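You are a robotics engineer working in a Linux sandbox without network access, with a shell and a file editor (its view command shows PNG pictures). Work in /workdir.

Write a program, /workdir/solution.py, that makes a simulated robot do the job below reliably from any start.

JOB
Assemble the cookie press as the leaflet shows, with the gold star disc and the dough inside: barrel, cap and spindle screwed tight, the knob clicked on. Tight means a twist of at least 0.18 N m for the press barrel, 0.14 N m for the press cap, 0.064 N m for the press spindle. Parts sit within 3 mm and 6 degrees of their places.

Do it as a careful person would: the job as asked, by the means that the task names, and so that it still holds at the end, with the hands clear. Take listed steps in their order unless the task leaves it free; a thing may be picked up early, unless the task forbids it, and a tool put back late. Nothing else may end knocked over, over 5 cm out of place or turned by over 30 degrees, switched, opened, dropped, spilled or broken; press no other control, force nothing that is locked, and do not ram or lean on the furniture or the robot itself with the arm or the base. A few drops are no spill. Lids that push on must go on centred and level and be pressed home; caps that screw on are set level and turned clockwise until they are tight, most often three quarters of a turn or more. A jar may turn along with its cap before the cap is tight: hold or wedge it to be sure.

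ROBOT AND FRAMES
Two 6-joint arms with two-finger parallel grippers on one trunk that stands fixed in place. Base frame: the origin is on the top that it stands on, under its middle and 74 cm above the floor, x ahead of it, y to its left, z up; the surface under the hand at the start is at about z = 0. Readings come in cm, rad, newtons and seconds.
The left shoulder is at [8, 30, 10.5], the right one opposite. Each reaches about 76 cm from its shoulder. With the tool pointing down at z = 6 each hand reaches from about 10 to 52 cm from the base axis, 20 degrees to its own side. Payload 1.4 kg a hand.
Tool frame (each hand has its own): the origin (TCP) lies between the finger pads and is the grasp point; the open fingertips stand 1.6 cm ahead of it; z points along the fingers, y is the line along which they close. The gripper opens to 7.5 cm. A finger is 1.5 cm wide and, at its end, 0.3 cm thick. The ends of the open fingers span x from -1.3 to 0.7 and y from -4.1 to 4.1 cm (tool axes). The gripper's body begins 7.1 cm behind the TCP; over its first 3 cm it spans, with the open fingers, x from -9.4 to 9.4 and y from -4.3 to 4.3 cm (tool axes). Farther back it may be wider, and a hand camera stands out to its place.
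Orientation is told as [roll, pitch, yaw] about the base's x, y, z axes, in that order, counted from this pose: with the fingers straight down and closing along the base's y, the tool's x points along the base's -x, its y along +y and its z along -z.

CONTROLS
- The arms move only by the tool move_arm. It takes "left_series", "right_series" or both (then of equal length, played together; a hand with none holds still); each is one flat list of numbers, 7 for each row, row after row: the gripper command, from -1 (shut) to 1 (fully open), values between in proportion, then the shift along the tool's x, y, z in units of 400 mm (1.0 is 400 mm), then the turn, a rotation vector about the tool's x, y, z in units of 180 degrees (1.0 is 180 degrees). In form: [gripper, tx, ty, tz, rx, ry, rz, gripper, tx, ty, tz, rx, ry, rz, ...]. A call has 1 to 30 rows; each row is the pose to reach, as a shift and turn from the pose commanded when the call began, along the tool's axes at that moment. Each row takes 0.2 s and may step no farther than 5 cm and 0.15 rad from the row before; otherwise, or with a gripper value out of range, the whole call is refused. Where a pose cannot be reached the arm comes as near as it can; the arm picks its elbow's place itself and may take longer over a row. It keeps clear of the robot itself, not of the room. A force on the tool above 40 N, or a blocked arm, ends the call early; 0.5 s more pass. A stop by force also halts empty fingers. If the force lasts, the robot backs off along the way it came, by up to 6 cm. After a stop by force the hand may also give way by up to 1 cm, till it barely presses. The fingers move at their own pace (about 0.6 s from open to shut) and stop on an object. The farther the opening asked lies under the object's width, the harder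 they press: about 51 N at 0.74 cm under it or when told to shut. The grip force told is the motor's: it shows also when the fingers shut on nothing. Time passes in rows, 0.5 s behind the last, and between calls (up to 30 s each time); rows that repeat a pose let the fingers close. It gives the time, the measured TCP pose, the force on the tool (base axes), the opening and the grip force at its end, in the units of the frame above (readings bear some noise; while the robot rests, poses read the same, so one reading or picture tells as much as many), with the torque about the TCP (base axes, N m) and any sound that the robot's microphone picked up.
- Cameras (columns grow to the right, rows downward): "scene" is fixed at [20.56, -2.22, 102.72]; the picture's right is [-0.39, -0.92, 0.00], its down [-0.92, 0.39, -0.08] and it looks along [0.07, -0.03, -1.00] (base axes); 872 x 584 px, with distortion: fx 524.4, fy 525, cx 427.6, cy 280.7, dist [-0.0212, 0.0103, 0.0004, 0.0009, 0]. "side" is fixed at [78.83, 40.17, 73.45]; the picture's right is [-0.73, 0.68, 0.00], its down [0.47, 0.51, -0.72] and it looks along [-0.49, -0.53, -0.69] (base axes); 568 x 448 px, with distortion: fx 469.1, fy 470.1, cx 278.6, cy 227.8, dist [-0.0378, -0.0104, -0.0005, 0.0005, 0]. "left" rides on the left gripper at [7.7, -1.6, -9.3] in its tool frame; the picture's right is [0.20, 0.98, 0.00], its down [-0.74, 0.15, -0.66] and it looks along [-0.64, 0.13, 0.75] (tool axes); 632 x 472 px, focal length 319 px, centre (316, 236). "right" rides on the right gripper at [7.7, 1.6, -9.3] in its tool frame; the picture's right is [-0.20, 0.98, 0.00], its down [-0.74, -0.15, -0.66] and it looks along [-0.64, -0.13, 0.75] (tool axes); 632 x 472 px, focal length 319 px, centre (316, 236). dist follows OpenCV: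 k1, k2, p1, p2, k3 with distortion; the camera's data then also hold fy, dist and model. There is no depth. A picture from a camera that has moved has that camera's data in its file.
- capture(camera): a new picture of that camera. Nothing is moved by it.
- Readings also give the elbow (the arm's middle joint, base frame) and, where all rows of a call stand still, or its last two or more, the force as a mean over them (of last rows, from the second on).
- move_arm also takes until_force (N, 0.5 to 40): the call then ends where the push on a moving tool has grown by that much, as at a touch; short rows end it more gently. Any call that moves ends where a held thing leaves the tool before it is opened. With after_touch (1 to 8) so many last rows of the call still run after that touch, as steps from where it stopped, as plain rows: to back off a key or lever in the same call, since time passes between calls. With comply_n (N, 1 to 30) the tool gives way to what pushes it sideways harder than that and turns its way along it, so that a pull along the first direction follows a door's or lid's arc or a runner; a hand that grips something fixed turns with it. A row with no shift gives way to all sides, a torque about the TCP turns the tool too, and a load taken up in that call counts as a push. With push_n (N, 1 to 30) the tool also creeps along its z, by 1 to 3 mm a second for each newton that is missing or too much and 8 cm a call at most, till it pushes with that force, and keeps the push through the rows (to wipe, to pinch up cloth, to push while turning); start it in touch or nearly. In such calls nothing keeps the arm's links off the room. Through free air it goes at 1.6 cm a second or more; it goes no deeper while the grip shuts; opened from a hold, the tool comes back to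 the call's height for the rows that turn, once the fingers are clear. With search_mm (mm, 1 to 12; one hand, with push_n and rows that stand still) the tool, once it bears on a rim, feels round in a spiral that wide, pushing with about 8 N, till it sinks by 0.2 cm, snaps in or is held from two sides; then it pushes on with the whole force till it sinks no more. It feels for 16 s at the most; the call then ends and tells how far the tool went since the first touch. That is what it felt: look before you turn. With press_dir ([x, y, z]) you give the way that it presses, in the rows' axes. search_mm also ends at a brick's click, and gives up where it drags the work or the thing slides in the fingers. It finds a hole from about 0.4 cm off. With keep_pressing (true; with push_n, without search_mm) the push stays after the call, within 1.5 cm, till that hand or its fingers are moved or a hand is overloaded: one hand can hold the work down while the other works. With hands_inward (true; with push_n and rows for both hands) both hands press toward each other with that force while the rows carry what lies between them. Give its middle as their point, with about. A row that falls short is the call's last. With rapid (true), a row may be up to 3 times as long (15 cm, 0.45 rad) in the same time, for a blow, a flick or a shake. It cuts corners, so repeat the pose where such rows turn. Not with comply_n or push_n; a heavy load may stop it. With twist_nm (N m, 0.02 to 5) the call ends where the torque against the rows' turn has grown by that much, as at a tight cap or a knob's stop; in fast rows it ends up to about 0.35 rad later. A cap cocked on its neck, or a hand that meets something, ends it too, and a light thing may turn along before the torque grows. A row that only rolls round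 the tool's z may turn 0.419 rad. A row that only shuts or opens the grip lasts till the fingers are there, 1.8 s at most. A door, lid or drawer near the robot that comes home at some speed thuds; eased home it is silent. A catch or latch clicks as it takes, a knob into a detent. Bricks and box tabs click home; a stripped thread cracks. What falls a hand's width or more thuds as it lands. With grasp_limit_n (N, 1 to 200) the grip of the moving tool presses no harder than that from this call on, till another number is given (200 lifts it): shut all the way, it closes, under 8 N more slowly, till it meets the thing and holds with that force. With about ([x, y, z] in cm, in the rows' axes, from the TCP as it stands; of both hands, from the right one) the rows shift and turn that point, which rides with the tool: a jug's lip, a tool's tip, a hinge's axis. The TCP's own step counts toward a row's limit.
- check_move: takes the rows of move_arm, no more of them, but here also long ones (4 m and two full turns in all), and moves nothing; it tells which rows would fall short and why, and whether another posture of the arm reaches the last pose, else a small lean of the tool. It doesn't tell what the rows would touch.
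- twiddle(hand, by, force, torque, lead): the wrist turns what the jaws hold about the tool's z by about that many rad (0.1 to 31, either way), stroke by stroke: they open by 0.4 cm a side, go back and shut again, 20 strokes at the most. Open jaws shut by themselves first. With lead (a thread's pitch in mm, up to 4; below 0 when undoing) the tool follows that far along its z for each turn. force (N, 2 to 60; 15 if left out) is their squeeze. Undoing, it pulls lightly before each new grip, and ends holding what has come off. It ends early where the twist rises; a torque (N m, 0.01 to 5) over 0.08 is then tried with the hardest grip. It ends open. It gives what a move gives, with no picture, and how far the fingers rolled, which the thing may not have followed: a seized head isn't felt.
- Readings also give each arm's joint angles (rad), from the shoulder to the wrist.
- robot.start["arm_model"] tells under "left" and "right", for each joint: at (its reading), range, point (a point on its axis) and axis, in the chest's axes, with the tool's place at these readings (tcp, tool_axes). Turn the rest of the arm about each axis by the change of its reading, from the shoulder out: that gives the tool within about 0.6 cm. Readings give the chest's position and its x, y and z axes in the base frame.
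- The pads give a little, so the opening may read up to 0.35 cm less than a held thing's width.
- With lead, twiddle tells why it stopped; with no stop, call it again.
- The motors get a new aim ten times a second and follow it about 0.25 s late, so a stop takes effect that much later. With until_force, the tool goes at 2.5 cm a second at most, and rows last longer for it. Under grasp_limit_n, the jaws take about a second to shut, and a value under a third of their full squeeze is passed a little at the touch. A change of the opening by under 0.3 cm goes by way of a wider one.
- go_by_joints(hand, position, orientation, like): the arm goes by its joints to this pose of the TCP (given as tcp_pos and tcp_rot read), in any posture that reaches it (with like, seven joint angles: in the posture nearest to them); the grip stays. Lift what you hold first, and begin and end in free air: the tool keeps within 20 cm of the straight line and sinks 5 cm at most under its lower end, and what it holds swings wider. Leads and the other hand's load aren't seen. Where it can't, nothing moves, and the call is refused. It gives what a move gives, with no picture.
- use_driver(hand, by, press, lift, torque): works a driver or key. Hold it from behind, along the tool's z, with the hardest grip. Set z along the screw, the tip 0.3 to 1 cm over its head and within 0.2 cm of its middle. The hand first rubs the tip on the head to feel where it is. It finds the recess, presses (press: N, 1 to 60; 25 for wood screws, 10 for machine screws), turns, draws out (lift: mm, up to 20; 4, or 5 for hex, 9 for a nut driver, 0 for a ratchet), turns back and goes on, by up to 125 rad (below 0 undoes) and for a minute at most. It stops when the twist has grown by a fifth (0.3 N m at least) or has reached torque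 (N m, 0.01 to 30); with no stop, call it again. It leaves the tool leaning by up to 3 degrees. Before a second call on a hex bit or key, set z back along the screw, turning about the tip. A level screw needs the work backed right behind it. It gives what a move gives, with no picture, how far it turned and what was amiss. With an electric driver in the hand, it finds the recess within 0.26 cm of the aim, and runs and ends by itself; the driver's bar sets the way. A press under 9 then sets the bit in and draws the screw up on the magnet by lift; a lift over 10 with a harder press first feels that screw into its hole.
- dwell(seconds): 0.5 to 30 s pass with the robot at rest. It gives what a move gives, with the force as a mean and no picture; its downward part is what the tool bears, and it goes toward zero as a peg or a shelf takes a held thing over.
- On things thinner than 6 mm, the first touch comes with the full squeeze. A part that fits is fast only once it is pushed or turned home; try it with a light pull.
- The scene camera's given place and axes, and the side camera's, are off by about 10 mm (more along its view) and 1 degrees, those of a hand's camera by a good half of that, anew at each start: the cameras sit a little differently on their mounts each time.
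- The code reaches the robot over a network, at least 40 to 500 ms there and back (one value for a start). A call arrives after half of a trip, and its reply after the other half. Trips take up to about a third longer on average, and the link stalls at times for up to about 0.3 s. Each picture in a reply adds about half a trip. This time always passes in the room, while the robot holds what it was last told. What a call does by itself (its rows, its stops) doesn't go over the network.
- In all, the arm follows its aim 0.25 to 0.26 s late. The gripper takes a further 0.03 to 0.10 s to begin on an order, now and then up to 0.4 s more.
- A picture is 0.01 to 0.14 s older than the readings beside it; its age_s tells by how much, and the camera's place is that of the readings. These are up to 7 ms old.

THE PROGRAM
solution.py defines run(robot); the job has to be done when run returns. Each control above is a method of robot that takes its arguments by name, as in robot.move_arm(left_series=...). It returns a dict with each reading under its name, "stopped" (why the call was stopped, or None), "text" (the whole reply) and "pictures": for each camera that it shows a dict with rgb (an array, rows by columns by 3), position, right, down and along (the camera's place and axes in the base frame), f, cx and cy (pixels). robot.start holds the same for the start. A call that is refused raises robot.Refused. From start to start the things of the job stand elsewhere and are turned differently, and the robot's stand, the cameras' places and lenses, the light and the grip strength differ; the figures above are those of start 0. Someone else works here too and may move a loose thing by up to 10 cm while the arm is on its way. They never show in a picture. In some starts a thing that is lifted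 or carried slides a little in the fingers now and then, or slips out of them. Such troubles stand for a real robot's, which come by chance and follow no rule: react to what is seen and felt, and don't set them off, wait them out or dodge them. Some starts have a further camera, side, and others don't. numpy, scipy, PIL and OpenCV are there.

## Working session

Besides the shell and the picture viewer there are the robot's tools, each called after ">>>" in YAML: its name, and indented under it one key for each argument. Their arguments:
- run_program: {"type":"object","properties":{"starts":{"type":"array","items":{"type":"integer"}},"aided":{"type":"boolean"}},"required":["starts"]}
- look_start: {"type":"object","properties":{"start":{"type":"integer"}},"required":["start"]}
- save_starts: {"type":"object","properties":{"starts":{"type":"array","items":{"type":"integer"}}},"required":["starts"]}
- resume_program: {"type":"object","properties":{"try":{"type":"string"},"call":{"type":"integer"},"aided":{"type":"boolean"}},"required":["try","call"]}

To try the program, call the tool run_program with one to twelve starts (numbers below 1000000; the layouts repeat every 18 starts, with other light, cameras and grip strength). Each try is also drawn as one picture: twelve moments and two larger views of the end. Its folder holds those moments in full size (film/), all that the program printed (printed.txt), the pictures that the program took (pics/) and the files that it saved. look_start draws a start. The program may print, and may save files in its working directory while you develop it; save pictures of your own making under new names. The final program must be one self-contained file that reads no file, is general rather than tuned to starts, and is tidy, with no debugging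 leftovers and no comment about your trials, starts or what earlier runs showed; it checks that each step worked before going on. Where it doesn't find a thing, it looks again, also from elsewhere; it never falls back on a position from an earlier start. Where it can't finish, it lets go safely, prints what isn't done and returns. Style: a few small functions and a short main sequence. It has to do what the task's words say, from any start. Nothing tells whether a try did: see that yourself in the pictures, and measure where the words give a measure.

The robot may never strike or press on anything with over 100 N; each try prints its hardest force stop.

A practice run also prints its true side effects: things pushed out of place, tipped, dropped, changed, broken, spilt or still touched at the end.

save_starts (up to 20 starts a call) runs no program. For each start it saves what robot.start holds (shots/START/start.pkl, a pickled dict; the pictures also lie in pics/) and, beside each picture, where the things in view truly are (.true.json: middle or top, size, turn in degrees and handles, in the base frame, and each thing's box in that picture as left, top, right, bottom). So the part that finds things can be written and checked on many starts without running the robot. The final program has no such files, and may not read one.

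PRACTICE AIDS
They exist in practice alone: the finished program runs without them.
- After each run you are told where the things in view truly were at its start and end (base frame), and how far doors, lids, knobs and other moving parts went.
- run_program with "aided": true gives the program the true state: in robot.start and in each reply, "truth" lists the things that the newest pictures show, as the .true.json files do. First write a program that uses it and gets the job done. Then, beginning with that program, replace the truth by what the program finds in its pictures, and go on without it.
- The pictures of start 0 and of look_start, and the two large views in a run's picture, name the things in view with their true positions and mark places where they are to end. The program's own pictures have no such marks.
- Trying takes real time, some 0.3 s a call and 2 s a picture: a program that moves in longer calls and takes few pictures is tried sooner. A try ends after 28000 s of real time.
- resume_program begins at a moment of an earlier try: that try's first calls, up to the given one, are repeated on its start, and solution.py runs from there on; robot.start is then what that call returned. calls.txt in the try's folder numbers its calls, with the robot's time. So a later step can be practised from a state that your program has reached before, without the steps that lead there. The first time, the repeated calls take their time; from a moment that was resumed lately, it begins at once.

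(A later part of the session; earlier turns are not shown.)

```bash
cd /workdir && sed -n 520,1010p solution.py
```

```text
        self.stance = {arm: (arm.joints(), arm.read("width")) for arm in arms}
        self.error, self.doubt = np.zeros(6), np.repeat([.03, .0015], 3) if camera in arms else FIXED
        self.rgb = cv2.GaussianBlur(picture["rgb"].astype("f4"), (0, 0), .7)
        self.cover()

    def sees(self, carrier):
        """From the tool frame of a carrier, or from the base frame, to the camera's frame."""
        T = carrier.tcp(self.stance[carrier][0]) if carrier else pose()
        if self.camera not in self.stance:
            return inv(self.camera.pose()) @ T
        if carrier is self.camera:
            return inv(carrier.eye())
        return inv(self.camera.tcp(self.stance[self.camera][0]) @ nudge(self.error) @ self.camera.eye()) @ T

    def pixels(self, points):
        k1, k2, p1, p2, k3 = map(float, self.lens.get("dist", np.zeros(5)))
        u = (points[..., 0] + 1j * points[..., 1]) / np.maximum(points[..., 2], 1e-3)
        r = np.minimum(abs(u) ** 2, 2)
        u = u * (1 + r * (k1 + r * (k2 + r * k3)) + 2 * (r < 2) * (p2 * u.real + p1 * u.imag)) + r * complex(p2, p1)
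        return (u.real * self.lens["f"] + self.lens["cx"] - .5
                + 1j * (u.imag * self.lens.get("fy", self.lens["f"]) + self.lens["cy"] - .5))

    def index(self, pixels):
        rows, columns = self.sight.shape
        return np.clip(pixels.imag + .5, 0, rows - 1).astype(int), np.clip(pixels.real + .5, 0, columns - 1).astype(int)

    def cover(self):
        """Notes for each pixel how far the arms and the picture's border leave the sight free."""
        self.sight = np.pad(np.full(np.subtract(self.rgb.shape[:2], 6), 255, "u1"), 3)
        for arm, (q, opening) in self.stance.items():
            for piece in arm.pieces(q, opening)[slice(2, 7) if arm is self.camera else slice(None)]:
                points = apply(self.sees(arm) @ inv(arm.tcp(q)), piece)
                self.hide(points, int(max(points[:, 2].min(), 0)))

    def hide(self, points, depth=0):
        """Ends the sight at this depth where it meets a convex thing, given in the camera's frame."""
        if len(u := self.pixels(points[points[:, 2] > 2])):
            rim = cv2.convexHull(np.c_[u.real, u.imag].astype("i4"))
            screen = cv2.polylines(cv2.fillConvexPoly(self.sight.copy(), rim, depth), [rim], True, depth, 4)
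            self.sight = np.minimum(self.sight, screen)

    def free(self, thing, at=...):
        """Whether the sight is free as far as the thing, at these pixels."""
        if isinstance(thing, Part):
            return self.sight[at] > apply(self.sees(thing.carrier) @ thing.pose(), thing.middle)[0, 2] + thing.size
        return (self.sight[at] == 255) | isinstance(thing, Fingers)

    def outline(self, T, points, tangents):
        """Pixels and normals of edge points."""
        u = self.pixels(apply(T, points))
        run = self.pixels(apply(T, points + .01 * tangents)) - u
        return u, 1j * run / (abs(run) + 1e-12)

    def looks(self, thing, others=()):
        """The thing's looks from here, without what other things hide."""
        sees = {carrier: self.sees(carrier) for carrier in {t.carrier for t in (thing, *others)}}
        T = sees[thing.carrier] @ thing.pose()
        points, tangents, face, colours = thing.looks(inv(T)[:3, 3])
        spots = apply(T, np.r_[points, face])
        shown = spots[:, 2] > 2
        for other in others:
            if isinstance(other, Part) and other is not thing:
                S = inv(sees[other.carrier] @ other.pose())
                rays = unit(spots) @ S[:3, :3].T
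                near = norm(np.cross(rays, other.middle - S[:3, 3]), axis=1) < other.size
                if near.any():
                    shown[near] &= other.hit(S[:3, 3], rays[near])[0] > norm(spots[near], axis=1)
        edge, flat = np.split(shown, [len(points)])
        return points[edge], tangents[edge], face[flat], colours[flat]

    @functools.lru_cache(20)
    def layer(self, blur):
        """Bytes for each pixel: its likeness to each colour, and its edge (at twice the angle, to lose the sign)."""
        if blur:
            return np.array([cv2.GaussianBlur(plane, (0, 0), blur) for plane in self.layer(0)])
        slope = ((cv2.Sobel(self.rgb, -1, 1, 0) + 1j * cv2.Sobel(self.rgb, -1, 0, 1)) ** 2).sum(2)
        edge = slope / (abs(slope) + 50 ** 2)
        tint = np.log((self.rgb + 3) / self.camera.wood) @ TINT_AXES
        likeness = [np.exp((tint - mean) ** 2 @ (-.5 / width ** 2)) for mean, width in TINTS]
        busy, x, y = (cv2.GaussianBlur(plane, (0, 0), 2) for plane in (abs(edge), edge.real, edge.imag))
        rough = np.minimum(3 * (busy - np.hypot(x, y)), 1)
        return np.array([np.uint8(128.5 + 127 * plane) for plane in (*likeness, rough, edge.real, edge.imag)])

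    def sample(self, blur, plane, at):
        return (self.layer(blur)[(plane, *at)] - np.float32(128)) / 127

    def merit(self, thing, others=(), T=None, blur=0, count=400):
        """How well the picture bears out a thing where it is, or at each of the poses T in the camera's frame."""
        here, looks = self.sees(thing.carrier) @ thing.pose(), self.looks(thing, others)
        if min(map(len, looks)) < 8:
            return 0
        points, tangents, face, colours = (a[::len(a) // count + 1] for a in looks)
        edge, face = (self.pixels(apply(np.float32(here if T is None else T), np.float32(a))) for a in (points, face))
        at, run = self.index(edge), self.outline(here, points, tangents)[1] ** 2
        lines = self.sample(blur, -2, at) * run.real + self.sample(blur, -1, at) * run.imag
        lines = (lines * (1 + blur / 3) - .1) * self.free(thing, at)
        middle = face.mean(-1, keepdims=True)
        around = middle + 1.3 * abs(face - middle).max(-1, keepdims=True) * np.exp(2.4j * np.arange(len(colours)))
        at = self.index(face)
        contrast = self.sample(blur, colours, at) - self.sample(blur, colours, self.index(around))
        return lines.mean(-1) + np.average(contrast * self.free(thing, at), -1, (colours != STEEL) + .01)

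    def shows(self, part):
        """What share of the part is in sight."""
        ball = grid(*[[-.5, 0, .5]] * 3).T * [part.radius, part.radius, part.height] + part.middle
        return self.free(part, self.index(self.pixels(apply(self.sees(part.carrier) @ part.pose(), ball)))).mean()

    def offsets(self, u, normals, width):
        """How far along each normal the likeliest edge lies, and how clear it is."""
        s = np.arange(-int(2.5 * width + 2), int(2.5 * width + 2) + .1, .5)
        probe = (u[:, None] + s * normals[:, None]).astype("c8")
        strip = cv2.remap(self.rgb, probe.real, probe.imag, cv2.INTER_LINEAR, borderMode=cv2.BORDER_REPLICATE)
        slope = cv2.blur(norm(strip[:, 2:] - strip[:, :-2], axis=2), (3, 1))
        a, b, c, s = slope[:, :-2], slope[:, 1:-1], slope[:, 2:], s[2:-2]
        merit = (b >= a) * (b > c) * b / (b + 10) * np.exp(-s ** 2 / 2 / width ** 2)
        peak = np.arange(len(u)), merit.argmax(1)
        offset = s[peak[1]] + np.clip((a - c) / (a - 2 * b + c - 1e-6), -1, 1)[peak] / 4
        return offset, (merit[peak] > 0) * b[peak] ** 2 / (b[peak] ** 2 + 7 ** 2) / (1 + (offset / (.6 * width)) ** 2)

    def agreement(self, thing, others=()):
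        """What share of the thing's edges in sight lie right on edges in the picture."""
        u, normals = self.outline(self.sees(thing.carrier) @ thing.pose(), *self.looks(thing, others)[:2])
        shown = self.free(thing, self.index(u))
        return self.offsets(u[shown], normals[shown], 1.5)[1].sum() / (shown.sum() + 5) if shown.any() else 0


def varied(owner, changes, measure):
    """What measure() gives for each of these changes to the owner's error."""
    error = owner.error
    owner.error = error + changes
    result = np.broadcast_to(measure(), (len(changes), 4, 4))
    owner.error = error
    return result


def search(views, things, owner, spread, others=(), count=400):
    """Tries changes to the owner's error at random, ever finer, and keeps the one at which the things match best."""
    start, kept = owner.error, np.zeros((1, len(spread)))
    for scale in 1.3 * .6 ** np.arange(12):
        tries = np.r_[kept, RNG.choice(kept, count if len(kept) > 1 else 4 * count)]
        tries[len(kept):] += scale * RNG.normal(size=tries[len(kept):].shape)
        seen = {(v, t): varied(owner, (tries - kept[0]) @ spread, lambda: v.sees(t.carrier) @ t.pose())
                for v in views for t in things}
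        sweep = np.median([unit(apply(T, t.middle)).std(0).max() * v.lens["f"] for (v, t), T in seen.items()])
        blur = 2 ** int(np.log2(np.clip(sweep / 2, 1, 8)))
        merit = sum(v.merit(t, others, T, blur, 70) for (v, t), T in seen.items()) - .003 * (tries ** 2).sum(1)
        kept = tries[np.argsort(-merit)[:8]]
        owner.error = start + kept[0] @ spread
        if sweep < 2.5:
            break


def adjust(views, things, cameras=(), others=(), widths=(4, 3, 2, 1.5, 1, 1)):
    """Least squares: moves the things and cameras till the things' edges lie on those in the pictures."""
    owners = [*views, *things, *cameras]
    doubt = np.concatenate([owner.doubt for owner in owners])
    slots = dict(zip(owners, np.split(np.arange(len(doubt)), np.cumsum([len(owner.doubt) for owner in owners]))))
    looks = {}
    for step, width in enumerate(widths):
        H, g = np.eye(len(doubt)), -np.concatenate([owner.error for owner in owners]) / doubt
        places = {t: (t.pose(), varied(t, 1e-3 * np.diag(t.doubt), t.pose)) for t in things}
        for view, carrier in itertools.product(views, {thing.carrier for thing in things}):
            movers = [view] + [view.camera] * (view.camera in cameras)
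            C = view.sees(carrier)
            moved = np.concatenate([varied(m, 1e-3 * np.diag(m.doubt), lambda: view.sees(carrier)) for m in movers])
            for thing in things:
                if thing.carrier is not carrier or isinstance(thing, Fingers) and carrier is not view.camera:
                    continue
                if step % 3 == 0:
                    looks[view, thing] = view.looks(thing, [*things, *others])[:2]
                place, shifted = places[thing]
                u, normals = view.outline(C @ place, *looks[view, thing])
                shown = view.free(thing, view.index(u))
                if shown.any():
                    points, u, normals = looks[view, thing][0][shown], u[shown], normals[shown]
                    offset, weight = view.offsets(u, normals, width)
                    weight *= min(2 * weight.mean(), 1) ** 2
                    J = ((view.pixels(apply(np.r_[moved @ place, C @ shifted], points)) - u) / normals).real / 1e-3
                    k = np.concatenate([slots[owner] for owner in (*movers, thing)])
                    H[np.ix_(k, k)] += J * weight @ J.T / width ** 2
                    g[k] += J * weight @ offset / width ** 2
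        change = np.linalg.solve(H, g) * doubt
        for owner in owners:
            owner.error = owner.error + change[slots[owner]]
    for owner in (*things, *cameras):
        owner.spread = np.linalg.cholesky(inv(H)[np.ix_(slots[owner], slots[owner])]).T * owner.doubt


def certainty(part, views, others=()):
    """The part's mean match in the views that show it."""
    views = [view for view in views if view.shows(part)]
    return sum(view.merit(part, others) for view in views) / max(sum(view.shows(part) for view in views), .7)


def sightings(part, view, board, perch, tilts):
    """Copies of the part at the places where it most likely rests."""
    busy = cv2.blur(norm(view.layer(1)[-2:] / 128 - 1, axis=0) ** 2 * view.free(board), (41, 41)) * view.free(board)
    found = {}
    for x, y in grid([20, 37, 54], np.arange(-33, 40, 17)).T:
        spots = grid(x + np.arange(-8.5, 8.5, .4), y + np.arange(-8.5, 8.5, .4), [perch]).T
        spots[:, 2] += BOARD[2] * (board.beyond(spots) < 0)
        spots = pose(spots[busy[view.index(view.pixels(apply(view.sees(None), spots + part.middle)))] > .006])
        for tilt in np.radians(tilts if len(spots) else []):
            for T in about(Z, np.arange(0, .1 + 6.1 * (0 < tilt < 3), .25)) @ about(Y, tilt) @ pose(-part.middle):
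                guess, T = copy.copy(part), along(Z, -part.lowest(T)) @ T
                guess.put(pose([x, y, 0]) @ T, RESTING)
                merit = view.merit(guess, T=view.sees(None) @ spots @ T, blur=2, count=60)
                guess.place = spots[np.argmax(merit)] @ T
                if np.max(merit) > found.get((x, y, tilt), [0])[0]:
                    found[x, y, tilt] = np.max(merit), guess
    found = sorted(found.values(), key=lambda f: -f[0])[:3 * len(tilts)]
    return [guess for merit, guess in found if merit > .6 * found[0][0]]


def leanings(part, view, board, anyhow):
    """The ways in which a part may rest. Near the board's rim: beside it, on it, or leaning down from it."""
    if not board.at_rim(part):
        return [part] + [Part(part.name, part.pose(), LOOSE)] * anyhow
    centre = part.centre()
    rim = np.cross(Z, unit(board.beyond(centre + .01 * np.eye(3)) - board.beyond(centre)))
    ray = inv(view.sees(None))[:3, 3] - centre
    guesses = [copy.copy(part) for _ in range(4)]
    for guess, lean, level in zip(guesses, (0, 0, .2, .45), (0, BOARD[2], 0, 0)):
        T = pose(centre, lean * rim) @ pose(-centre) @ part.pose()
        guess.put(along(ray / ray[2], level - part.lowest(T)) @ T, LOOSE / [1, 1, 2, 2, 2, 1] if lean else RESTING)
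    return guesses


def find(part, views, board, others, perch, anyhow=False):
    """The best guess at a part that the first view suggests and all views bear out, and how certain it is."""
    first = copy.copy(views[0])
    first.hide(apply(first.sees(None) @ board.pose(), LEAFLET))
    for other in others:
        first.hide(apply(first.sees(other.carrier) @ other.pose(), first.looks(other)[0]))
    often, seldom = TILTS[part.name]
    seen, ranked = sightings(part, first, board, perch, often + seldom * anyhow), [(0, part)]
    for guess in [g for one in seen for g in leanings(one, first, board, anyhow)]:
        near = sorted(views[1:], key=lambda v: norm(apply(v.sees(None), guess.centre())) / (v.shows(guess) + .01))
        search([first, *near[:2]], [guess], guess, np.diag(guess.doubt * .4), others, 150)
        adjust([first, *near[:6]], [guess], others=others, widths=(3, 2, 1))
        if all(other.gap(guess.centre()) > .5 for other in others):
            ranked.append((certainty(guess, [first, *near[:6]], others) - .06 * (guess.doubt is not RESTING), guess))
    return max(ranked, key=lambda r: r[0])


def learn_wood(camera, views, board):
    """Colours are judged against the board's, as this camera sees it."""
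    spots = [(view, view.index(view.pixels(apply(view.sees(None) @ board.pose(), view.looks(board)[2]))))
             for view in views if view.camera is camera]
    camera.wood = np.median(np.vstack([view.rgb[at][view.free(board, at)] for view, at in spots]), 0)
    View.layer.cache_clear()


def landmarks(views, board):
    """Finds the board in the first view, and the parts that this view alone shows plainly."""
    search(views[:1], [board], board, np.diag([5, 4, 0, 0, 0, .08]))
    for camera in {view.camera for view in views}:
        learn_wood(camera, views, board)
    adjust(views[:1], [board])
    marks = []
    for name in list(TILTS)[:7]:
        merit, part = find(Part(name), views[:1], board, marks, Part(name).perch())
        marks += [part] * int(merit > .7)
    return marks


def calibrate(views, board, marks):
    """Finds the true places of cameras and arms, taking in one view after the other. Gives the views that fit."""
    for mark in marks:
        mark.put(mark.pose(), LOOSE * [2, 2, 1, 1, 1, 1] if board.at_rim(mark) else RESTING * [2, 2, 9, 1, 1, 1])
    things, cameras, used = [board, *marks], [views[0].camera], views[:1]
    for view in sorted(views[1:], key=lambda view: -sum(map(view.shows, marks))):
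        camera, view.error = view.camera, np.zeros(6)
        new = camera not in cameras
        cameras += [camera] * new
        if isinstance(camera, Arm):
            if new:
                things.append(Fingers(pose(), FIXED, camera))
                own, camera.error = [v for v in views if v.camera is camera][:3], 0 * camera.error
                search(own, things[-1:], camera, np.diag(camera.doubt)[18:])
                adjust(own, things[-1:], [camera])
            swung = varied(camera, camera.spread, lambda: inv(view.sees(None)))
            spread = unpose(camera.eye() @ view.sees(None) @ swung @ inv(camera.eye()))
            view.cover()
            search([view], [board, *marks], view, np.r_[spread, np.eye(3, 6) * (1 if new else .1)])
        else:
            search([view], [board, *marks], camera, np.diag(camera.doubt))
        used.append(view)
        adjust(used, things, cameras, widths=(4, 2.5, 1.5))
        if norm(view.error / view.doubt) > 6:
            used.pop()
            adjust(used, things, cameras, widths=(4, 2.5, 1.5))
    for view in used:
        view.cover()
    return used


# ---------------------------------------------------------------- knowing the bench

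# Postures of the right arm, high over the bench and unlike each other, from which its camera looks around.
OUTLOOKS = np.array([[.1, -.1, -.1, 0, .5, 1.1], [.15, -.9, .4, -.2, .4, .7], [.1, 0, 0, -.3, .7, -1.2],
                     [.5, .4, -.9, .1, .1, -1.9], [1, .1, -.4, .1, -.3, -.7], [1.4, .3, -.4, .1, -.6, 1.6],
                     [1.3, -.2, .2, -.7, -.7, 1.6], [.3, -.2, .2, -.8, .6, 1.9]])
MARGINS = [.4, .8, .1, .1, .4, .4, .6, 1, 1.5, 2, 2, .3]  # around each of the arm's pieces, and around its load
TABLE_END = 42.5                                          # from the board's middle to the wall
STILL = np.array([.3, .3, .05, .004, .004, .05])
FACING = np.array([.3, .3, .3, .004, .004, .05])  # measured against a held part, it takes on the arm's error
HELD = np.array([.4, .04, .4, .02, .15, .02])
Fit = namedtuple("Fit", "agreement certainty poses")


class Bench:
    """Where everything is, and how the arms get about between it."""

    def __init__(self, robot):
        self.link, self.board = Link(robot), Board()
        self.arms = [Arm(self.link, "right"), Arm(self.link, "left")]
        self.fixed = []
        for name in ("scene", "side"):
            if name in robot.start["pictures"]:
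                self.fixed.append(Thing(told_pose(robot.start["pictures"][name]), np.repeat([1.3, .017], 3)))
                self.fixed[-1].name = name
        self.parts, self.lost, self.fittings = {name: Part(name) for name in TILTS}, set(TILTS), []
        self.whim = .1  # how much chance there is in the choice of a grasp

    def other(self, arm):
        return self.arms[arm is self.arms[0]]

    def look(self, *cameras):
        self.link.do("dwell", seconds=.5)
        views = []
        for camera in cameras:
            picture = self.link.robot.capture(camera=camera.name)["pictures"][camera.name]
            if camera in self.arms and camera.mount is None:
                camera.mount = inv(camera.read_pose()) @ told_pose(picture)
            views.append(View(picture, camera, self.arms))
        return views

    def survey(self):
        """Lifts the arms clear and looks all around."""
        for arm in self.arms:
            arm.renew_aim()
            x, y, _ = chain(arm.aim)[-1][:3, 3]
            arm.move(route([arm.aim, *joint_angles(pose([(x, y, 14), (x, y, 18)], [0 * Y, -.2 * Y]) @ DOWN), PARK]))
        views = self.look(*self.fixed)
        for arm in self.arms:
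            for q in OUTLOOKS * arm.mirror:
                arm.move(route([arm.aim, (arm.aim + q) / 2 - [0, .05, .1, 0, 0, 0], q]))
                views += self.look(arm)
            arm.move(route([arm.aim, PARK]))
        self.learn(views)

    def learn(self, views):
        """Finds the errors of arms and cameras, and the parts."""
        self.fixed[0].wood = np.float32([150, 110, 75])
        views = calibrate(views, self.board, landmarks(views, self.board))
        self.fittings = [Part(name, self.board.pose() @ pose([x, y, BOARD[2]])) for name, x, y in FITTINGS]
        self.seek(views, anyhow=False)
        things = [self.board, *self.known(), *(Fingers(pose(), FIXED, arm) for arm in self.arms)]
        adjust(views, things, self.fixed + self.arms, widths=(3, 2, 1.5, 1, 1, 1))

    def seek(self, views, anyhow=True):
        """Looks for the lost parts, resting anyhow or only in their usual ways, in one view after the other."""
        for name in sorted(self.lost, key=list(TILTS).index):
            part, found = self.parts[name], {}
            for first in range(min(len(views), 10)):
                for perch in {part.perch(), part.perch() * (not anyhow)}:
                    merit, guess = find(part, views[first:] + views[:first], self.board, self.known(), perch, anyhow)
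                    found[guess] = merit - .3 * self.floats(guess)
                guess = max(found, key=found.get)
                if found[guess] > .75:
                    break
            if found[guess] > (.68 if name in ("spindle", "knob") else .5):
                part.put(guess.pose(), guess.doubt)
                self.lost.remove(name)

    def floats(self, guess):
        """Whether nothing would hold a part up there."""
        points = apply(guess.pose(), np.r_[guess.skin(), [0 * Z]])
        return self.room(points, self.obstacles(self.parts[guess.name])).min() > .7

    def park(self):
        """Takes the arms out of the way, first the one that has less far to go."""
        first, second = sorted(self.arms, key=lambda arm: norm(arm.joints() - PARK))
        with contextlib.suppress(Trouble):
            self.travel(first, PARK)
        self.travel(second, PARK)
        self.travel(first, PARK)

    def take_stock(self):
        """Checks where the parts are, and looks for those that have moved."""
        self.park()
        for arm in self.arms:
            arm.renew_aim()
        views = self.look(*self.fixed)
        for name, part in self.parts.items():
            if not part.carrier and views[0].shows(part) > .7 and self.refit(views, copy.copy(part)) < .35:
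                self.lost.add(name)
        for outlooks in OUTLOOKS[3:5], OUTLOOKS[:2]:
            if self.lost:
                for arm in self.arms:
                    for q in outlooks * arm.mirror:
                        if not arm.held and self.clearance(arm, q[None], 7.5) > 2:
                            self.travel(arm, q)
                            views += self.look(arm)
                    self.travel(arm, PARK)
                self.seek(views)

    def fit_from(self, views, starts, others, breadth, depth):
        """One fit of parts from their starting poses: it searches so broadly, with a held part so much farther off."""
        standing = STILL if len(starts) == 1 else FACING
        for view in views:
            view.error = np.zeros(6)
        for part, T in starts.items():
            aslant = part.carrier or self.board.at_rim(part) or .1 < norm(T[:2, 2]) < .95
            part.put(T, LOOSE / 5 if aslant else standing, part.carrier)
            if part.carrier in [view.camera for view in views]:
                part.put(centred(T), HELD, part.carrier)
                part.error[:3] = depth * part.carrier.eye()[:3, 2]
                for view in views:
                    if breadth >= 1 and view.camera is not part.carrier:
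                        search([view], [part], view, np.diag(view.doubt), others, 150)
            if breadth:
                search(views, [part], part, np.diag(breadth * part.doubt), others, 150)
        adjust(views, list(starts), others=others)
        return Fit(np.mean([view.agreement(part, others) for view in views for part in starts]) - .02 * breadth,
                   min(certainty(part, views, others) for part in starts), {part: part.pose() for part in starts})

    def refit(self, views, *parts):
        """Corrects the poses of parts that are about where they were thought to be. Gives the least certainty."""
        starts, fits = {part: part.pose() for part in parts}, []
        others = [other for other in self.known() if other.name not in [part.name for part in parts]] + list(parts)
        for breadth in 0, .5, 1, 3:
            for depth in (-.45, .45, 0) if parts[0].carrier and not breadth else (0,):
                fits.append(self.fit_from(views, starts, others, breadth, depth))
            shifted = max(norm(part.error[:3]) for part in parts) > .17
            enough = .4 if breadth == 1 else .9 if len(parts) > 1 else .63 if shifted else .5
            if max(fit.agreement for fit in fits) > enough:
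                break
        fit = max(fits, key=lambda fit: fit.agreement + fit.certainty / 2)
        for part, T in starts.items():
            S = fit.poses[part]
            part.put(aligned(pose(S[:3, 3] - T[:3, 3]) @ T, S[:3, 2]), part.doubt, part.carrier)
        return fit.certainty

    def upright(self, part):
        """The pose in which the part would stand where it is."""
        return pose([*part.pose()[:2, 3], BOARD[2] * (self.board.beyond(part.centre())[0] < 0)])

    def room(self, points, obstacles):
        """How far the points are from table, board, wall, leaflet, camera pole and the obstacles."""
        x, y, z = np.moveaxis(apply(inv(self.board.pose()), points), -1, 0)
        room = np.min([z, np.maximum(self.board.beyond(points), z - BOARD[2]), y + TABLE_END,
                       .8 * (BOARD[0] + 1.5 - x) + .45 * z, norm(points[..., :2], axis=-1) - 5.5], 0)
        for thing in obstacles:
            near = norm(points - thing.centre(), axis=-1) < thing.size + 8
            if near.any():
                room[near] = np.minimum(room[near], thing.gap(points[near]))
        return room

    def obstacles(self, *ignored):
        """What to keep clear of. A lost part may yet be where it was last seen."""
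        return [part for part in (*self.parts.values(), *self.fittings) if part not in ignored]

    def known(self):
        return [part for name, part in self.parts.items() if name not in self.lost]

    def clearance(self, arm, q, opening, ignored=()):
        """How much room the arm has to spare in each of these postures."""
        other, frames, pieces = self.other(arm), arm.frames(q), arm.pieces(q, opening)
        if arm.held and arm.held not in ignored:
            pieces.append(apply(frames[5] @ arm.held.pose(), arm.held.skin()))
        obstacles = self.obstacles(arm.held, *ignored) + ([] if other in ignored else other.lumps())
        room = self.room(np.hstack(pieces), obstacles)
        room -= np.repeat(MARGINS[:len(pieces)], [piece.shape[1] for piece in pieces])
        hand = np.hstack(pieces[:8] + pieces[11:])
        own = [(inv(frames[0]) @ frames[4])[:, 0, 3] - .5]  # over the first joint's axis, the wrist would flip
        for frame, length, radius in (frames[0] @ along(X, -1.5), 10.5, 8), (frames[1], 26.4, 5.5):
            p = apply(inv(frame), hand)
            own.append(norm(p - np.clip(p * Z, -length, 0), axis=2).min(1) - radius)
        return np.min([room.min(1), *own], 0)

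    def cost(self, arm, poses, opening, ignored=()):
        """How awkward each tool pose is: infinite where it is out of reach or too close to something."""
        q, room = arm.solve(poses), np.zeros(poses.shape[:-2])
        if (reached := slack(q) > 0).any():
            room[reached] = self.clearance(arm, q[reached], opening, ignored)
        return np.where(room > 0, 2 * np.exp(-abs(room) / .8) + 5 * np.exp(-abs(slack(q)) / .07), np.inf)

    def travel(self, arm, *goals):
        """Takes the arm to the first of these sets of joint angles to which there is a way."""
```

```bash
cd /workdir && sed -n 1010,1300p solution.py
```

```text
        """Takes the arm to the first of these sets of joint angles to which there is a way."""
        if goals and abs(goals[0] - arm.joints()).max() < .025:
            return
        for goal in goals:
            if way := self.way(arm, goal):
                return arm.move(route([arm.aim, *way + arm.bias]))
        raise Trouble(f"the {arm.name} arm has no clear way")

    def way(self, arm, goal):
        """The corners of the shortest clear way to these joint angles that it finds, if any."""
        ends, opening = np.array([arm.joints(), np.clip(goal, LOWEST, HIGHEST)]), arm.read("width")
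        spots, spare = arm.tcp(ends)[:, None, :3, 3], self.clearance(arm, ends, opening)[:, None]

        def stops(q):
            raised = arm.solve(along(Z, np.array([0, 3, 7, 12, 18])) @ arm.tcp(q))
            tucked = q + (PARK - q) * [0, 1, 1, 1, 1, 0] * np.c_[[.25, .6, 1]]
            found = np.r_[raised[raised[:, 2] > LOWEST[2]], tucked, np.r_[tucked, tucked] + RNG.normal(0, .25, (6, 6))]
            return map(tuple, [*np.clip(found, LOWEST, HIGHEST), PARK])

        @functools.cache
        def width(a, b):
            """The least room on the way from a to b, apart from what the two ends force on it."""
            q = route(np.array([a, b]), 2, .15)
            room = self.clearance(arm, q, opening)
            return room[room < (spare + .3 * norm(arm.tcp(q)[:, :3, 3] - spots, axis=2)).min(0) - .2].min(initial=9)

        ways = sorted(itertools.product([tuple(ends[0])], stops(ends[0]), stops(ends[1]), [tuple(ends[1])]),
                      key=lambda way: norm(np.diff(way, axis=0) * [3, 3, 3, 2, 2, 1], axis=1).sum())
        for wanted, way in itertools.product((2.5, 1, min(.2, spare.min() - .1)), ways):
            if all(width(way[i], way[i + 1]) > wanted for i in (0, 2, 1)):
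                return way[1:]

    def watch(self, arm, point, wanted, ignored=()):
        """Brings the hand's camera to look down at a point at about the wanted slope, across the other hand's view."""
        other = self.other(arm)
        bearing, slope, away, roll, aside = RNG.uniform([0, .15, 18, 0, -.5], [6.3, 1.4, 35, 6.3, .5], (30000, 5)).T
        rays = pose(point) @ about(Z, bearing) @ about(Y, slope + np.pi / 2)
        poses = rays @ along(Z, -away) @ about(Z, roll) @ about(X, -.25 - .4 * abs(aside))
        poses = poses @ about(Y, aside) @ inv(arm.eye())
        q, sight = arm.solve(poses), rays[:, :3, 2]
        across = norm(np.cross(sight, unit(point - (other.tcp() @ other.eye())[:3, 3])) * [.7, .7, 1], axis=1)
        wish = away / 12 + abs(aside) + 2 * abs(slope - wanted) + norm(q - PARK, axis=1) / 4
        wish -= 2 * across * (wanted < 1) + np.minimum(self.room(point - 3 * sight, other.lumps()), 1.7)
        goals, obstacles = [], self.obstacles(*ignored) + other.lumps()
        batches = np.array_split(best(np.where(slack(q) > .1, wish, np.inf), 5000), 25)
        for margin, few in itertools.product((1.6, .9, .4), batches):
            if len(goals) < 8:
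                few = few[self.room(apply(rays[few], np.outer(-np.arange(5, 19), Z)), obstacles).min(1) > margin]
                goals.extend(q[few][self.clearance(arm, q[few], 7.5) > margin] if len(few) else [])
        self.travel(arm, *goals[::len(goals) // 10 + 1])
        if arm.opening < 7.5:
            arm.grip(7.5)

    def free_spots(self, part, span):
        """Upright poses for the part on the bare table or board, handy for both arms, the best first."""
        spots = grid(np.arange(15, 40), np.arange(-20, 21), [5]).T
        rim = self.board.beyond(spots)
        space = np.min([thing.gap(spots - 2.5 * Z) - thing.height / 4 for thing in self.obstacles(part)], 0)
        cost = 6 * np.exp((span - space) / 3.5) + norm((spots[:, :2] - [24, -3]) / [8, 8], axis=1) ** 2
        cost += sum(np.exp(10 - norm(spots - arm.foot[:3, 3], axis=1) / 2.3) for arm in self.arms)
        cost[(abs(rim) < span + 1.5) | (space < span)] = np.inf
        spots[:, 2], found = BOARD[2] * (rim < 0), []
        while len(found) < 5 and cost.min() < np.inf:
            found.append(pose(spots[cost.argmin()]))
            cost[norm(spots - found[-1][:3, 3], axis=1) < 5] = np.inf
        return found


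# ---------------------------------------------------------------- handling parts

# Where the pads meet a part, how far ahead of the TCP that is, how wide it is there, and how far the tool may lean.
Grasp = namedtuple("Grasp", "height depth width leans")
Plan = namedtuple("Plan", "cost arm grasp tool")
Goal = namedtuple("Goal", "pose rise")  # where a part is to be let go, and from how far above it is lowered
NO_PLAN = Plan(np.inf, None, None, None)
FROM_ABOVE, FROM_ASIDE, FROM_BELOW = (0, 15, -15, 25, -30, 35, 50, -50), (65, -65, 80, -80, 95, -95), (145, 180, -145)
GRASPS = {"foot": [Grasp(2.4, .75, 6, FROM_ABOVE)],
          "disc": [Grasp(.17, 1.3, 4.86, (0, 10, 20)), Grasp(.3, 1.55, 4.86, (0, 10, -10))],
          "seal": [Grasp(.2, 1.3, 4.88, (0, 10, 20)), Grasp(.3, 1.55, 4.88, (0, 10, -10))],
          "barrel": [Grasp(9.7, .2, 4.94, FROM_ABOVE + FROM_ASIDE), Grasp(6.5, .3, 4.94, FROM_ASIDE + (125,))],
          "dough": [Grasp(7.1, .7, 3.7, FROM_ABOVE + FROM_ASIDE), Grasp(4, .5, 3.7, FROM_ASIDE)],
          "piston": [Grasp(2.55, .95, 1.58, FROM_ABOVE), Grasp(.7, 1.15, 4.2, FROM_ABOVE + FROM_ASIDE + FROM_BELOW)],
          "cap": [Grasp(1, .9, 5.9, FROM_ABOVE + FROM_ASIDE + FROM_BELOW), Grasp(2.5, 1.1, 2.4, FROM_ABOVE)],
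          "spindle": [Grasp(6.5, .85, 2.33, FROM_ABOVE + FROM_ASIDE), Grasp(3.8, 1.1, 1, FROM_ASIDE)],
          "knob": [Grasp(1.7, .85, 3.72, FROM_ABOVE + FROM_ASIDE + FROM_BELOW)]}
SQUEEZE = {"foot": 30, "disc": 15, "seal": 15, "barrel": 35, "dough": 12, "piston": 25, "cap": 30, "spindle": 35,
           "knob": 40}
AROUND = about(Z, -np.arange(36) * np.pi / 18)  # clockwise, seen from above
BACK = along(Z, -4.5)


def cheapest(plans):
    return min([NO_PLAN, *plans], key=lambda plan: plan.cost)


def turns(part):
    """The turns that leave a part as it is."""
    return np.r_[AROUND, AROUND @ pose(part.height * Z, np.pi * X)] if part.name == "dough" else AROUND


def tools(grasp, lean, sides=AROUND):
    """Poses of the tool on all sides of a part, in the part's frame."""
    return sides @ along(Z, grasp.height) @ about(Y, -np.radians(lean)) @ DOWN @ along(Z, -grasp.depth)


def gape(width):
    return min(width + 1.8, 7.5)


def grasp_costs(bench, arm, part, place, tool, width, ignored=()):
    """What it costs to come to the part at this place with the tool so, or to leave it there."""
    hand = np.vstack([points for _, points in hull(width + .5, arm.mirror[0])[:7]])
    if part.gap(apply(part.world() @ tool[0], hand)).min() < 0:
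        return np.full(len(tool), np.inf)
    poses = np.array([place @ tool, arm.ease(place @ tool @ BACK)])
    cost = bench.cost(arm, poses, gape(width), (part, *ignored)).mean(0)
    if part.carrier:
        return np.maximum(cost, bench.cost(arm, poses[0], width, [part]))
    return np.where(bench.cost(arm, poses[0], width + .8, (part, *ignored)) < np.inf, cost, np.inf)


def setting_costs(bench, arm, part, goal, tool, width):
    """What it costs to lower the part onto the goal with the tool so, with leeway for corrections, and to let go."""
    tool = goal.pose @ tool
    poses = np.array([tool, along(Z, goal.rise) @ tool, arm.ease(tool @ BACK)])
    cost = bench.cost(arm, poses, width + .8, (part, bench.other(arm))).max(0)
    return np.where(slack(arm.solve(tool)) > .06, cost, np.inf)


def plan_fetch(bench, part, goals):
    """The best way for a free hand to take a part such that it can set it on a goal, the earliest possible."""
    ways = []
    for arm, (rank, grasp) in itertools.product(bench.arms, enumerate(GRASPS[part.name])):
        for lean in () if arm.held else grasp.leans:
            tool = tools(grasp, lean, turns(part))
            cost = grasp_costs(bench, arm, part, part.world(), tool, grasp.width)
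            cost += bench.whim * (RNG.random() + RNG.random(len(tool)))
            if cost.min() < np.inf:
                ways.append(Plan(cost.min() + rank + abs(lean) / 50, arm, grasp, tool[cost.argmin()]))
    for goal in goals:
        costs = [setting_costs(bench, way.arm, part, goal, turns(part) @ way.tool, way.grasp.width).min() if goal else 0
                 for way in ways]
        if (plan := cheapest(way._replace(cost=way.cost + c) for way, c in zip(ways, costs))).arm:
            return plan
    return NO_PLAN


def close_on(bench, part, plan, force):
    """Brings the hand to a part, looks at it from close by, and closes the fingers on it."""
    arm = plan.arm
    arm.grip(gape(plan.grasp.width))
    bench.travel(arm, arm.solve(arm.ease(part.world() @ plan.tool @ BACK)))
    if bench.refit(bench.look(arm), part) < .15:
        bench.lost |= set() if part.carrier else {part.name}
        raise Trouble(f"the {part.name} is not where I saw it")
    T = part.world() @ plan.tool
    if bench.clearance(arm, arm.solve(T[None]), plan.grasp.width + .8, (part, bench.other(arm))) < -.6:
        raise Trouble(f"as the {part.name} lies, the hand has no room")
    arm.glide(T @ along(Z, -3))
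    arm.settle(T)
    if norm((arm.tcp() - T)[:3, 3]) > .6:
        arm.glide(arm.tcp() @ BACK)
        raise Trouble(f"the hand does not get to the {part.name}")
    if bench.room(part.centre()[None], []) < .6:  # what lies flat is taken with the fingertips on the table
        arm.move(arm.rows(along(Z, -np.linspace(0, .4, 6)) @ T, -Z))
    arm.grip(0, force)
    if not -.45 < arm.read("width") - plan.grasp.width < .2:
        raise Trouble(f"the fingers missed the {part.name}")


def pick_up(bench, part, plan):
    """Takes a part from where it rests, or from the other hand."""
    arm, giver = plan.arm, part.carrier
    close_on(bench, part, plan, SQUEEZE[part.name])
    part.put(centred(inv(arm.tcp()) @ part.world()), HELD, arm)
    arm.held = part
    if giver:
        giver.held = None
        let_go(giver)
        bench.travel(giver, PARK)
    else:
        arm.glide(along(Z, 2) @ arm.tcp())
    if bench.refit(bench.look(arm), part) < .15 or arm.read("width") < plan.grasp.width - .8:
        raise Trouble(f"the {part.name} does not sit in the fingers")


def let_go(arm):
    """Opens the fingers a little and draws them back."""
    if arm.held:
        arm.held.put(arm.held.world(), LOOSE)
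    arm.held = None
    arm.grip(min(arm.read("width") + 1.1, 7.5))
    arm.bias = np.clip(arm.bias, -.005, .005)
    arm.glide(arm.tcp() @ BACK)


def offer(bench, part, goals):
    """Holds a part out to the other hand. Gives a plan by which that takes it in a grip that suits a goal."""
    arm = part.carrier
    height, heading, slope, roll = grid([18, 24], [-.7, 0, .7], [1.57, 1.1], [-1.57, -.8, 0, .8, 1.57])
    poses = along(Z, height) @ pose(27 * X) @ about(Z, heading + arm.mirror[0] * np.pi / 2) @ about(Y, -slope)
    poses = poses @ DOWN @ about(Z, roll)
    cost = bench.cost(arm, poses, 7.5) + RNG.uniform(0, .3, len(poses)) + abs(heading) / 2 + height / 30
    for wanted, T in itertools.product([goals[:3], [None]], poses[best(cost, 15)]):
        with arm.supposed_at(T):
            plan = plan_fetch(bench, part, wanted)
        if plan.arm:
            bench.travel(arm, arm.solve(T))
            bench.refit(bench.look(arm), part)
            return plan
    return NO_PLAN


def carry(bench, part, goals):
    """Takes a part and carries it over the first goal that it can. Gives that goal."""
    for _ in range(4):
        for goal in goals if (arm := part.carrier) else ():
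            cost = setting_costs(bench, arm, part, goal, turns(part) @ inv(part.pose()), arm.read("width"))
            if cost.min() < np.inf:
                turn = turns(part)[np.argmin(cost + bench.whim / 2 * RNG.random(len(cost)))]
                part.put(part.pose() @ inv(turn), HELD, arm)
                bench.travel(arm, arm.solve(along(Z, goal.rise) @ goal.pose @ inv(part.pose())))
                return goal
        plan = offer(bench, part, goals) if arm else plan_fetch(bench, part, [*goals, None])
        if not plan.arm:
            break
        pick_up(bench, part, plan)
    raise Trouble(f"I find no way to handle the {part.name}")


def lower(arm, T, force):
    """Lowers the tool to T, ends with a light push, and relaxes where it has got to."""
    drop = max(arm.tcp()[2, 3] - T[2, 3], 0)
    heights = drop * (1 - np.linspace(0, 1, 8 + int(3 * drop)) ** 2)
    push = np.outer(np.r_[0 * heights, np.ones(4)], -force * Z)
    arm.move(arm.rows(along(Z, np.r_[heights, np.zeros(4)]) @ T, push))
    if force:
        arm.glide(arm.tcp())


def set_down(bench, part, haven):
    """Puts down a part that is held above a haven."""
    arm = part.carrier
    bench.refit(bench.look(arm), part)
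    lower(arm, along(Z, -.3) @ haven.pose @ inv(part.pose()), 3)
    let_go(arm)
    part.put(bench.upright(part) if haven.pose[2, 2] > .5 else part.pose(), STILL)
    if bench.refit(bench.look(arm), part) < .3:
        bench.lost.add(part.name)
        raise Trouble(f"the {part.name} does not rest where I put it")


def havens(bench, part):
    """Goals at which a part can be put down: upright or, at need, a long one lying and a squat one on its edge."""
    spots = bench.free_spots(part, part.radius) * (part.name != "spindle")
    if part.height > 4:
        lying = about(Z, [-.7, .7]) @ about(Y, np.radians(TILTS[part.name][0][1])) @ pose(-part.middle)
        spots += [spot @ along(Z, -part.lowest(T)) @ T for spot in bench.free_spots(part, part.size)[:3] for T in lying]
    elif spots and part.name != "knob":
        spots.extend(spots[0] @ AROUND[::6] @ pose(part.radius / 2 * Z, np.pi / 6 * Y))
    return [Goal(along(Z, .3) @ spot, 1.7) for spot in spots]


def put_handy(bench, part):
    """Stands a part where both hands can work at it."""
    set_down(bench, part, carry(bench, part, havens(bench, part)))


def offset(part, press):
    """How far a part's underside is off the press's axis, at which level it is, and how far it tilts."""
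    T = inv(press.world()) @ part.world()
    return norm(T[:2, 3]), T[2, 3], np.arccos(min(T[2, 2], 1))


def in_mouth(part, press):
    """Such a part must not be carried off again: a thread may have caught it."""
    off, level, _ = offset(part, press)
    return part is not press and off < .4 and level < press.height


def free_hands(bench):
    """After a mishap: notes what has slipped out, and gets the hands clear of what they were at."""
    bench.link.do("dwell", seconds=1)
    for arm in bench.arms:
        if arm.held:
            arm.grip(0, SQUEEZE[arm.held.name])
        if arm.held and arm.read("width") < .5:
            bench.lost.add(arm.held.name)
            arm.held.put(pose(), LOOSE)
            arm.held = None
        if arm.opening == 0 and arm.read("width") > .5 and (not arm.held or in_mouth(arm.held, bench.parts["foot"])):
```

```bash
cd /workdir && sed -n 1300,1580p solution.py
```

```text
        if arm.opening == 0 and arm.read("width") > .5 and (not arm.held or in_mouth(arm.held, bench.parts["foot"])):
            let_go(arm)


# ---------------------------------------------------------------- building the press

# In the leaflet's order: the heights of a part's underside in the press where it is let go, and where it belongs.
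LEVELS = {"disc": (4.5, 1.2), "seal": (4.5, 1.57), "barrel": (2.9, 2), "dough": (7.5, 1.58), "piston": (11.95, 9.6),
          "cap": (12.75, 11.85), "spindle": (14.7, 13.1), "knob": (21.1, 20.5)}
TWISTS = {"barrel": .45, "cap": .35, "spindle": .18}  # well over what counts as tight
PITCHES = {"barrel": .3, "cap": .3, "spindle": .4}
FOOT_HOLD = Grasp(2.4, .8, 6, (70, 75, 80))
SITTING = np.array([.15, .15, .4, .05, .05, .01])
WATCHING = np.repeat([.35, .0075], 3)  # how far the two arms may disagree


def look_at_press(bench, part):
    """Views of the top of the press, from both hands where there is room."""
    press = bench.parts["foot"]
    mouth = apply(press.pose(), (press.height + .5) * Z)[0]
    for arm in bench.arms:
        if arm.parked():
            with contextlib.suppress(Trouble):
                bench.watch(arm, mouth, 1.2 if bench.other(arm).parked() else .5, (part, press))
    views = bench.look(*(arm for arm in bench.arms if not arm.parked()))
    for view in views:
        if view.camera is not part.carrier:
            view.doubt = WATCHING
    return views


def measure(bench, part):
    """Looks at a part that is held over the press, and gives its offset."""
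    press, views = bench.parts["foot"], look_at_press(bench, part)
    press.put(bench.upright(press), STILL)
    if bench.refit(views, part, press) < .1:
        raise Trouble(f"I don't see the {part.name} at the press")
    return offset(part, press)


def bring(bench, part, goal):
    """Carries a part over the goal, standing it up first where it needs another grip."""
    for _ in range(3):
        if (reached := carry(bench, part, [goal, *havens(bench, part)])) is goal:
            return
        set_down(bench, part, reached)
        bench.take_stock()
        bench.whim += .5
    raise Trouble(f"I can't bring the {part.name} to the press")


def insert(bench, part):
    """Fetches a part, lines it up over the press and lowers it in. A thin one is left to drop from the mouth."""
    press, level = bench.parts["foot"], LEVELS[part.name][0]
    bring(bench, part, Goal(press.pose() @ along(Z, level), press.height + 1.4 - level))
    arm, entry = part.carrier, max(level, press.height - .6)

    def tool(height):
        return press.pose() @ along(Z, height) @ inv(part.pose())

    measure(bench, part)
    for attempt in range(7):
        fingertips = apply(inv(part.pose()), FINGER * [1, 0, 1])[:, 2].min()
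        arm.settle(tool(press.height + max(.45, .3 - fingertips * (level > press.height))), .08)
        off, seen, tilt = measure(bench, part)
        if (off < .08 + .02 * attempt or off < .25 and seen < press.height) and tilt < .05 + .02 * attempt:
            if level > press.height:
                return
            lower(arm, tool(entry), 1)
            off, seen, _ = measure(bench, part)
            if seen < entry + .25 and (off < (.15 if part.name == "cap" else .3) or level < entry):
                return lower(arm, tool(level), 0) if level < entry else None
            arm.glide(along(Z, .8) @ arm.tcp(), .2)
    raise Trouble(f"the {part.name} does not go in")


def check_seat(bench, name, level):
    """Looks whether the part sits in the press, about at this level. If so, it counts as a piece of the press."""
    part, press = bench.parts.setdefault(name, Part(name)), bench.parts["foot"]
    bench.lost.add(name)
    press.add(name, level)
    try:
        views = look_at_press(bench, part)
        bench.park()
        views += bench.look(bench.fixed[0])
        bench.refit(views, press)
    finally:
        press.remove(name)
    part.put(press.pose() @ along(Z, level), SITTING)
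    adjust(views, [part, press])
    off, seen, tilt = offset(part, press)
    if max(view.merit(part, [press]) for view in views) < {"disc": .9, "seal": .6, "dough": .2}.get(name, .3):
        raise Trouble(f"I don't see the {name} in the press")
    start, seat = LEVELS[name]
    if off > .45 or tilt > .1 or not seat - .35 < seen < (start if name in TWISTS else seat) + .35:
        raise Trouble(f"the {name} does not sit right")
    bench.lost.remove(name)
    del bench.parts[name]
    press.add(name, level if abs(seen - level) < .35 else seen)


def plan_stroke(bench, press, name):
    """The arm, and the longest run of tool poses round a piece of the press that it can follow."""
    grasp, plans = GRASPS[name][0], []
    for arm, lean in itertools.product(bench.arms, range(0, 70, 10)):
        tool = along(Z, press.levels[name]) @ tools(grasp, lean)
        cost = grasp_costs(bench, arm, press, press.pose(), tool, grasp.width, [bench.other(arm)])
        good = np.tile((cost < 3) & (arm.solve(press.pose() @ tool)[:, 3] < HIGHEST[3] - .1), 2)
        for first in np.flatnonzero(good[:len(tool)]):
            if (count := np.argmin(np.r_[good[first:], False])) > 4:
                plans.append(Plan(lean / 8 - count, arm, grasp, np.roll(tool, -first, 0)[:count]))
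    if not plans:
        raise Trouble(f"there is no room to work at the {name}")
    return cheapest(plans)


def stroke(bench, press, plan, steps, push, **stop):
    """Grips anew and turns by up to so many of the plan's steps, pushing along the press. Tells if it got through."""
    arm, axis = plan.arm, -press.pose()[:3, 2]
    arm.grip(gape(plan.grasp.width))
    reached = norm(unpose(inv(arm.tcp()) @ press.pose() @ plan.tool)[:, 3:], axis=1).argmin()
    arm.move(arm.rows(press.pose() @ plan.tool[reached::-1]))
    bench.refit(bench.look(arm), press)
    arm.settle(press.pose() @ plan.tool[0], .2)
    arm.grip(0, 200 if stop else 40)
    if not -.45 < arm.read("width") - plan.grasp.width < .2:
        raise Trouble("the fingers missed the part to be turned")
    angles = np.arange(0, np.pi / 18 * min(steps, len(plan.tool) - 1), .025 if stop else .087)
    poses = press.pose() @ about(Z, -angles) @ plan.tool[0]
    arm.move(arm.rows(poses[[0, 0, 0]], np.outer([.3, .6, 1], push * axis)))
    through = arm.play(arm.rows(poses, push * axis, hum=0 if stop else 1.3), **stop)
    if not through and "torque grew" not in bench.link.reading["text"]:
        raise Trouble("the turning hand was stopped")
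    arm.move(arm.rows(arm.tcp()[None]))
    return through


def run_down(bench, name):
    """Screws a piece down its thread, pushing so that the press stays put on the table."""
    press, seat = bench.parts["foot"], LEVELS[name][1]
    plan = plan_stroke(bench, press, name)
    close_on(bench, press, plan._replace(tool=plan.tool[0]), 20)
    first, sink = press.levels[name], PITCHES[name] / len(AROUND)
    steps = round((first - seat) / sink) + 1
    for done in range(0, steps, len(plan.tool) - 1):
        press.add(name, first - done * sink)
        stroke(bench, press, plan._replace(tool=along(Z, -done * sink) @ plan.tool), steps - done, 12)
    let_go(plan.arm)


def plan_tightening(bench, press, name):
    """A hold on the foot for one hand, a short stroke for the other, and the moves that tip the press on its edge.

    Standing upright, it leaves no room for both hands."""
    grasp, plans = GRASPS[name][0], [(NO_PLAN, None, None)]
    tool = along(Z, LEVELS[name][1]) @ np.array([tools(grasp, lean) for lean in (0, 10, 20, 30)])
    holds = np.concatenate([tools(FOOT_HOLD, lean) for lean in FOOT_HOLD.leans])
    runs = (np.arange(len(AROUND))[:, None] + np.arange(7)) % len(AROUND)
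    for (arm, helper), angle in itertools.product(itertools.permutations(bench.arms), (.26, .38)):
        away = unit((press.pose() - helper.foot)[:3, 3] * [1, 1, 0])
        edge = press.pose()[:3, 3] + press.radius * away
        tip = pose(edge, np.outer(np.linspace(0, angle, 8), np.cross(Z, away))) @ pose(-edge)
        tipped = tip[-1] @ press.pose()
        holding = grasp_costs(bench, helper, press, tipped, holds, FOOT_HOLD.width, [arm]) + angle * press.height / 3
        upright = bench.cost(arm, press.pose() @ tool, gape(grasp.width), (press, helper))
        for i in best(holding, 24)[::2]:
            with helper.supposed_at(tipped @ holds[i]):
                cost = np.maximum(upright, bench.cost(arm, tipped @ tool, gape(grasp.width), [press]))
            cost = holding[i] + cost[:, runs].max(2) + norm(tool[..., :2, 2], axis=2)
            lean, first = np.unravel_index(cost.argmin(), cost.shape)
            hold = Plan(cost.min(), helper, FOOT_HOLD, holds[i])
            plans.append((hold, Plan(0, arm, grasp, tool[lean, runs[first]]), tip))
    return min(plans, key=lambda plan: plan[0].cost)


def tighten(bench, name):
    """One hand holds the press while the other turns a piece till it is tight."""
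    press = bench.parts["foot"]
    hold, plan, tip = plan_tightening(bench, press, name)
    if not hold.arm:
        raise Trouble("there is no room for both hands at the press")
    close_on(bench, press, plan._replace(tool=plan.tool[0]), 30)
    plan.arm.move(plan.arm.rows(tip @ plan.arm.tcp(), -1.5 * Z))
    press.put(tip[-1] @ press.pose(), LOOSE / 5)
    try:
        close_on(bench, press, hold, 200)
        if all(stroke(bench, press, plan, 6, 2, twist_nm=TWISTS[name]) for _ in range(12)):
            raise Trouble(f"the {name} does not get tight")
    finally:
        plan.arm.grip(0, 30)
        if hold.arm.opening == 0:
            let_go(hold.arm)
        bench.travel(hold.arm, PARK)
        plan.arm.move(plan.arm.rows(inv(tip) @ plan.arm.tcp(), -1.5 * Z))
        press.put(inv(tip[-1]) @ press.pose(), STILL)
        let_go(plan.arm)


def press_down(arm):
    """Presses down what the hand holds, ever harder, till it is heard to snap on."""
    T = arm.tcp()
    for force in 7, 13, 20:
        if "snap" not in arm.link.heard:
            arm.move(arm.rows(np.array([T] * 6), -force * Z))
    arm.glide(arm.tcp())


def click_on(bench):
    """Takes a fresh grip on the knob, which has righted itself on the spindle, and presses it on."""
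    press = bench.parts["foot"]
    plan = plan_stroke(bench, press, "knob")
    close_on(bench, press, plan._replace(tool=RNG.choice(plan.tool[2:-2])), SQUEEZE["knob"])
    press_down(plan.arm)
    let_go(plan.arm)
    bench.park()
    if "snap" not in bench.link.heard:
        raise Trouble("I did not hear the knob click on")


def mount(bench, name):
    """Adds a part to the press, or goes on with that from where it got to."""
    press, (start, seat) = bench.parts["foot"], LEVELS[name]
    press.put(bench.upright(press), STILL)
    if name not in press.levels:
        part = bench.parts[name]
        if part.carrier or name not in bench.lost and offset(part, press)[0] > 2:
            bench.link.heard = ""
            insert(bench, part)
            if name == "knob":
                press_down(part.carrier)
            let_go(part.carrier)
        check_seat(bench, name, start if name in TWISTS else seat)
    if name in TWISTS and press.levels[name] > seat:
        run_down(bench, name)
        check_seat(bench, name, seat)
    if press.levels[name] > seat:
        raise Trouble(f"the {name} is not all the way down")
    if name in TWISTS:
        tighten(bench, name)
    if name == "knob" and "snap" not in bench.link.heard:
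        click_on(bench)


def persist(bench, name):
    """Does the step for this part, taking stock first, and anew after each mishap. Tells whether it worked."""
    for attempt in range(7):
        bench.whim = .1 + .6 * attempt
        try:
            free_hands(bench)
            bench.take_stock()
            if "foot" in bench.lost:
                raise Trouble("I can't find the foot ring")
            put_handy(bench, bench.parts["foot"]) if name == "foot" else mount(bench, name)
            return True
        except Trouble as trouble:
            print(f"At the {name}: {trouble}.")
    return False


def give_up(bench):
    """Puts down what is held, and gets the hands clear."""
    with contextlib.suppress(Trouble):
        free_hands(bench)
        bench.park()
        for part in [arm.held for arm in bench.arms if arm.held]:
            put_handy(bench, part)
    with contextlib.suppress(Trouble):
        bench.park()


def run(robot):
    bench, steps = Bench(robot), ["foot", *LEVELS]
    try:
        bench.survey()
    except Trouble as trouble:
        return print(f"Nothing is done: {trouble}.")
    while steps and persist(bench, steps[0]):
        steps.pop(0)
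    if steps:
        give_up(bench)
    print("Not done: " + ", ".join(steps) if steps else "The cookie press is assembled.")
```

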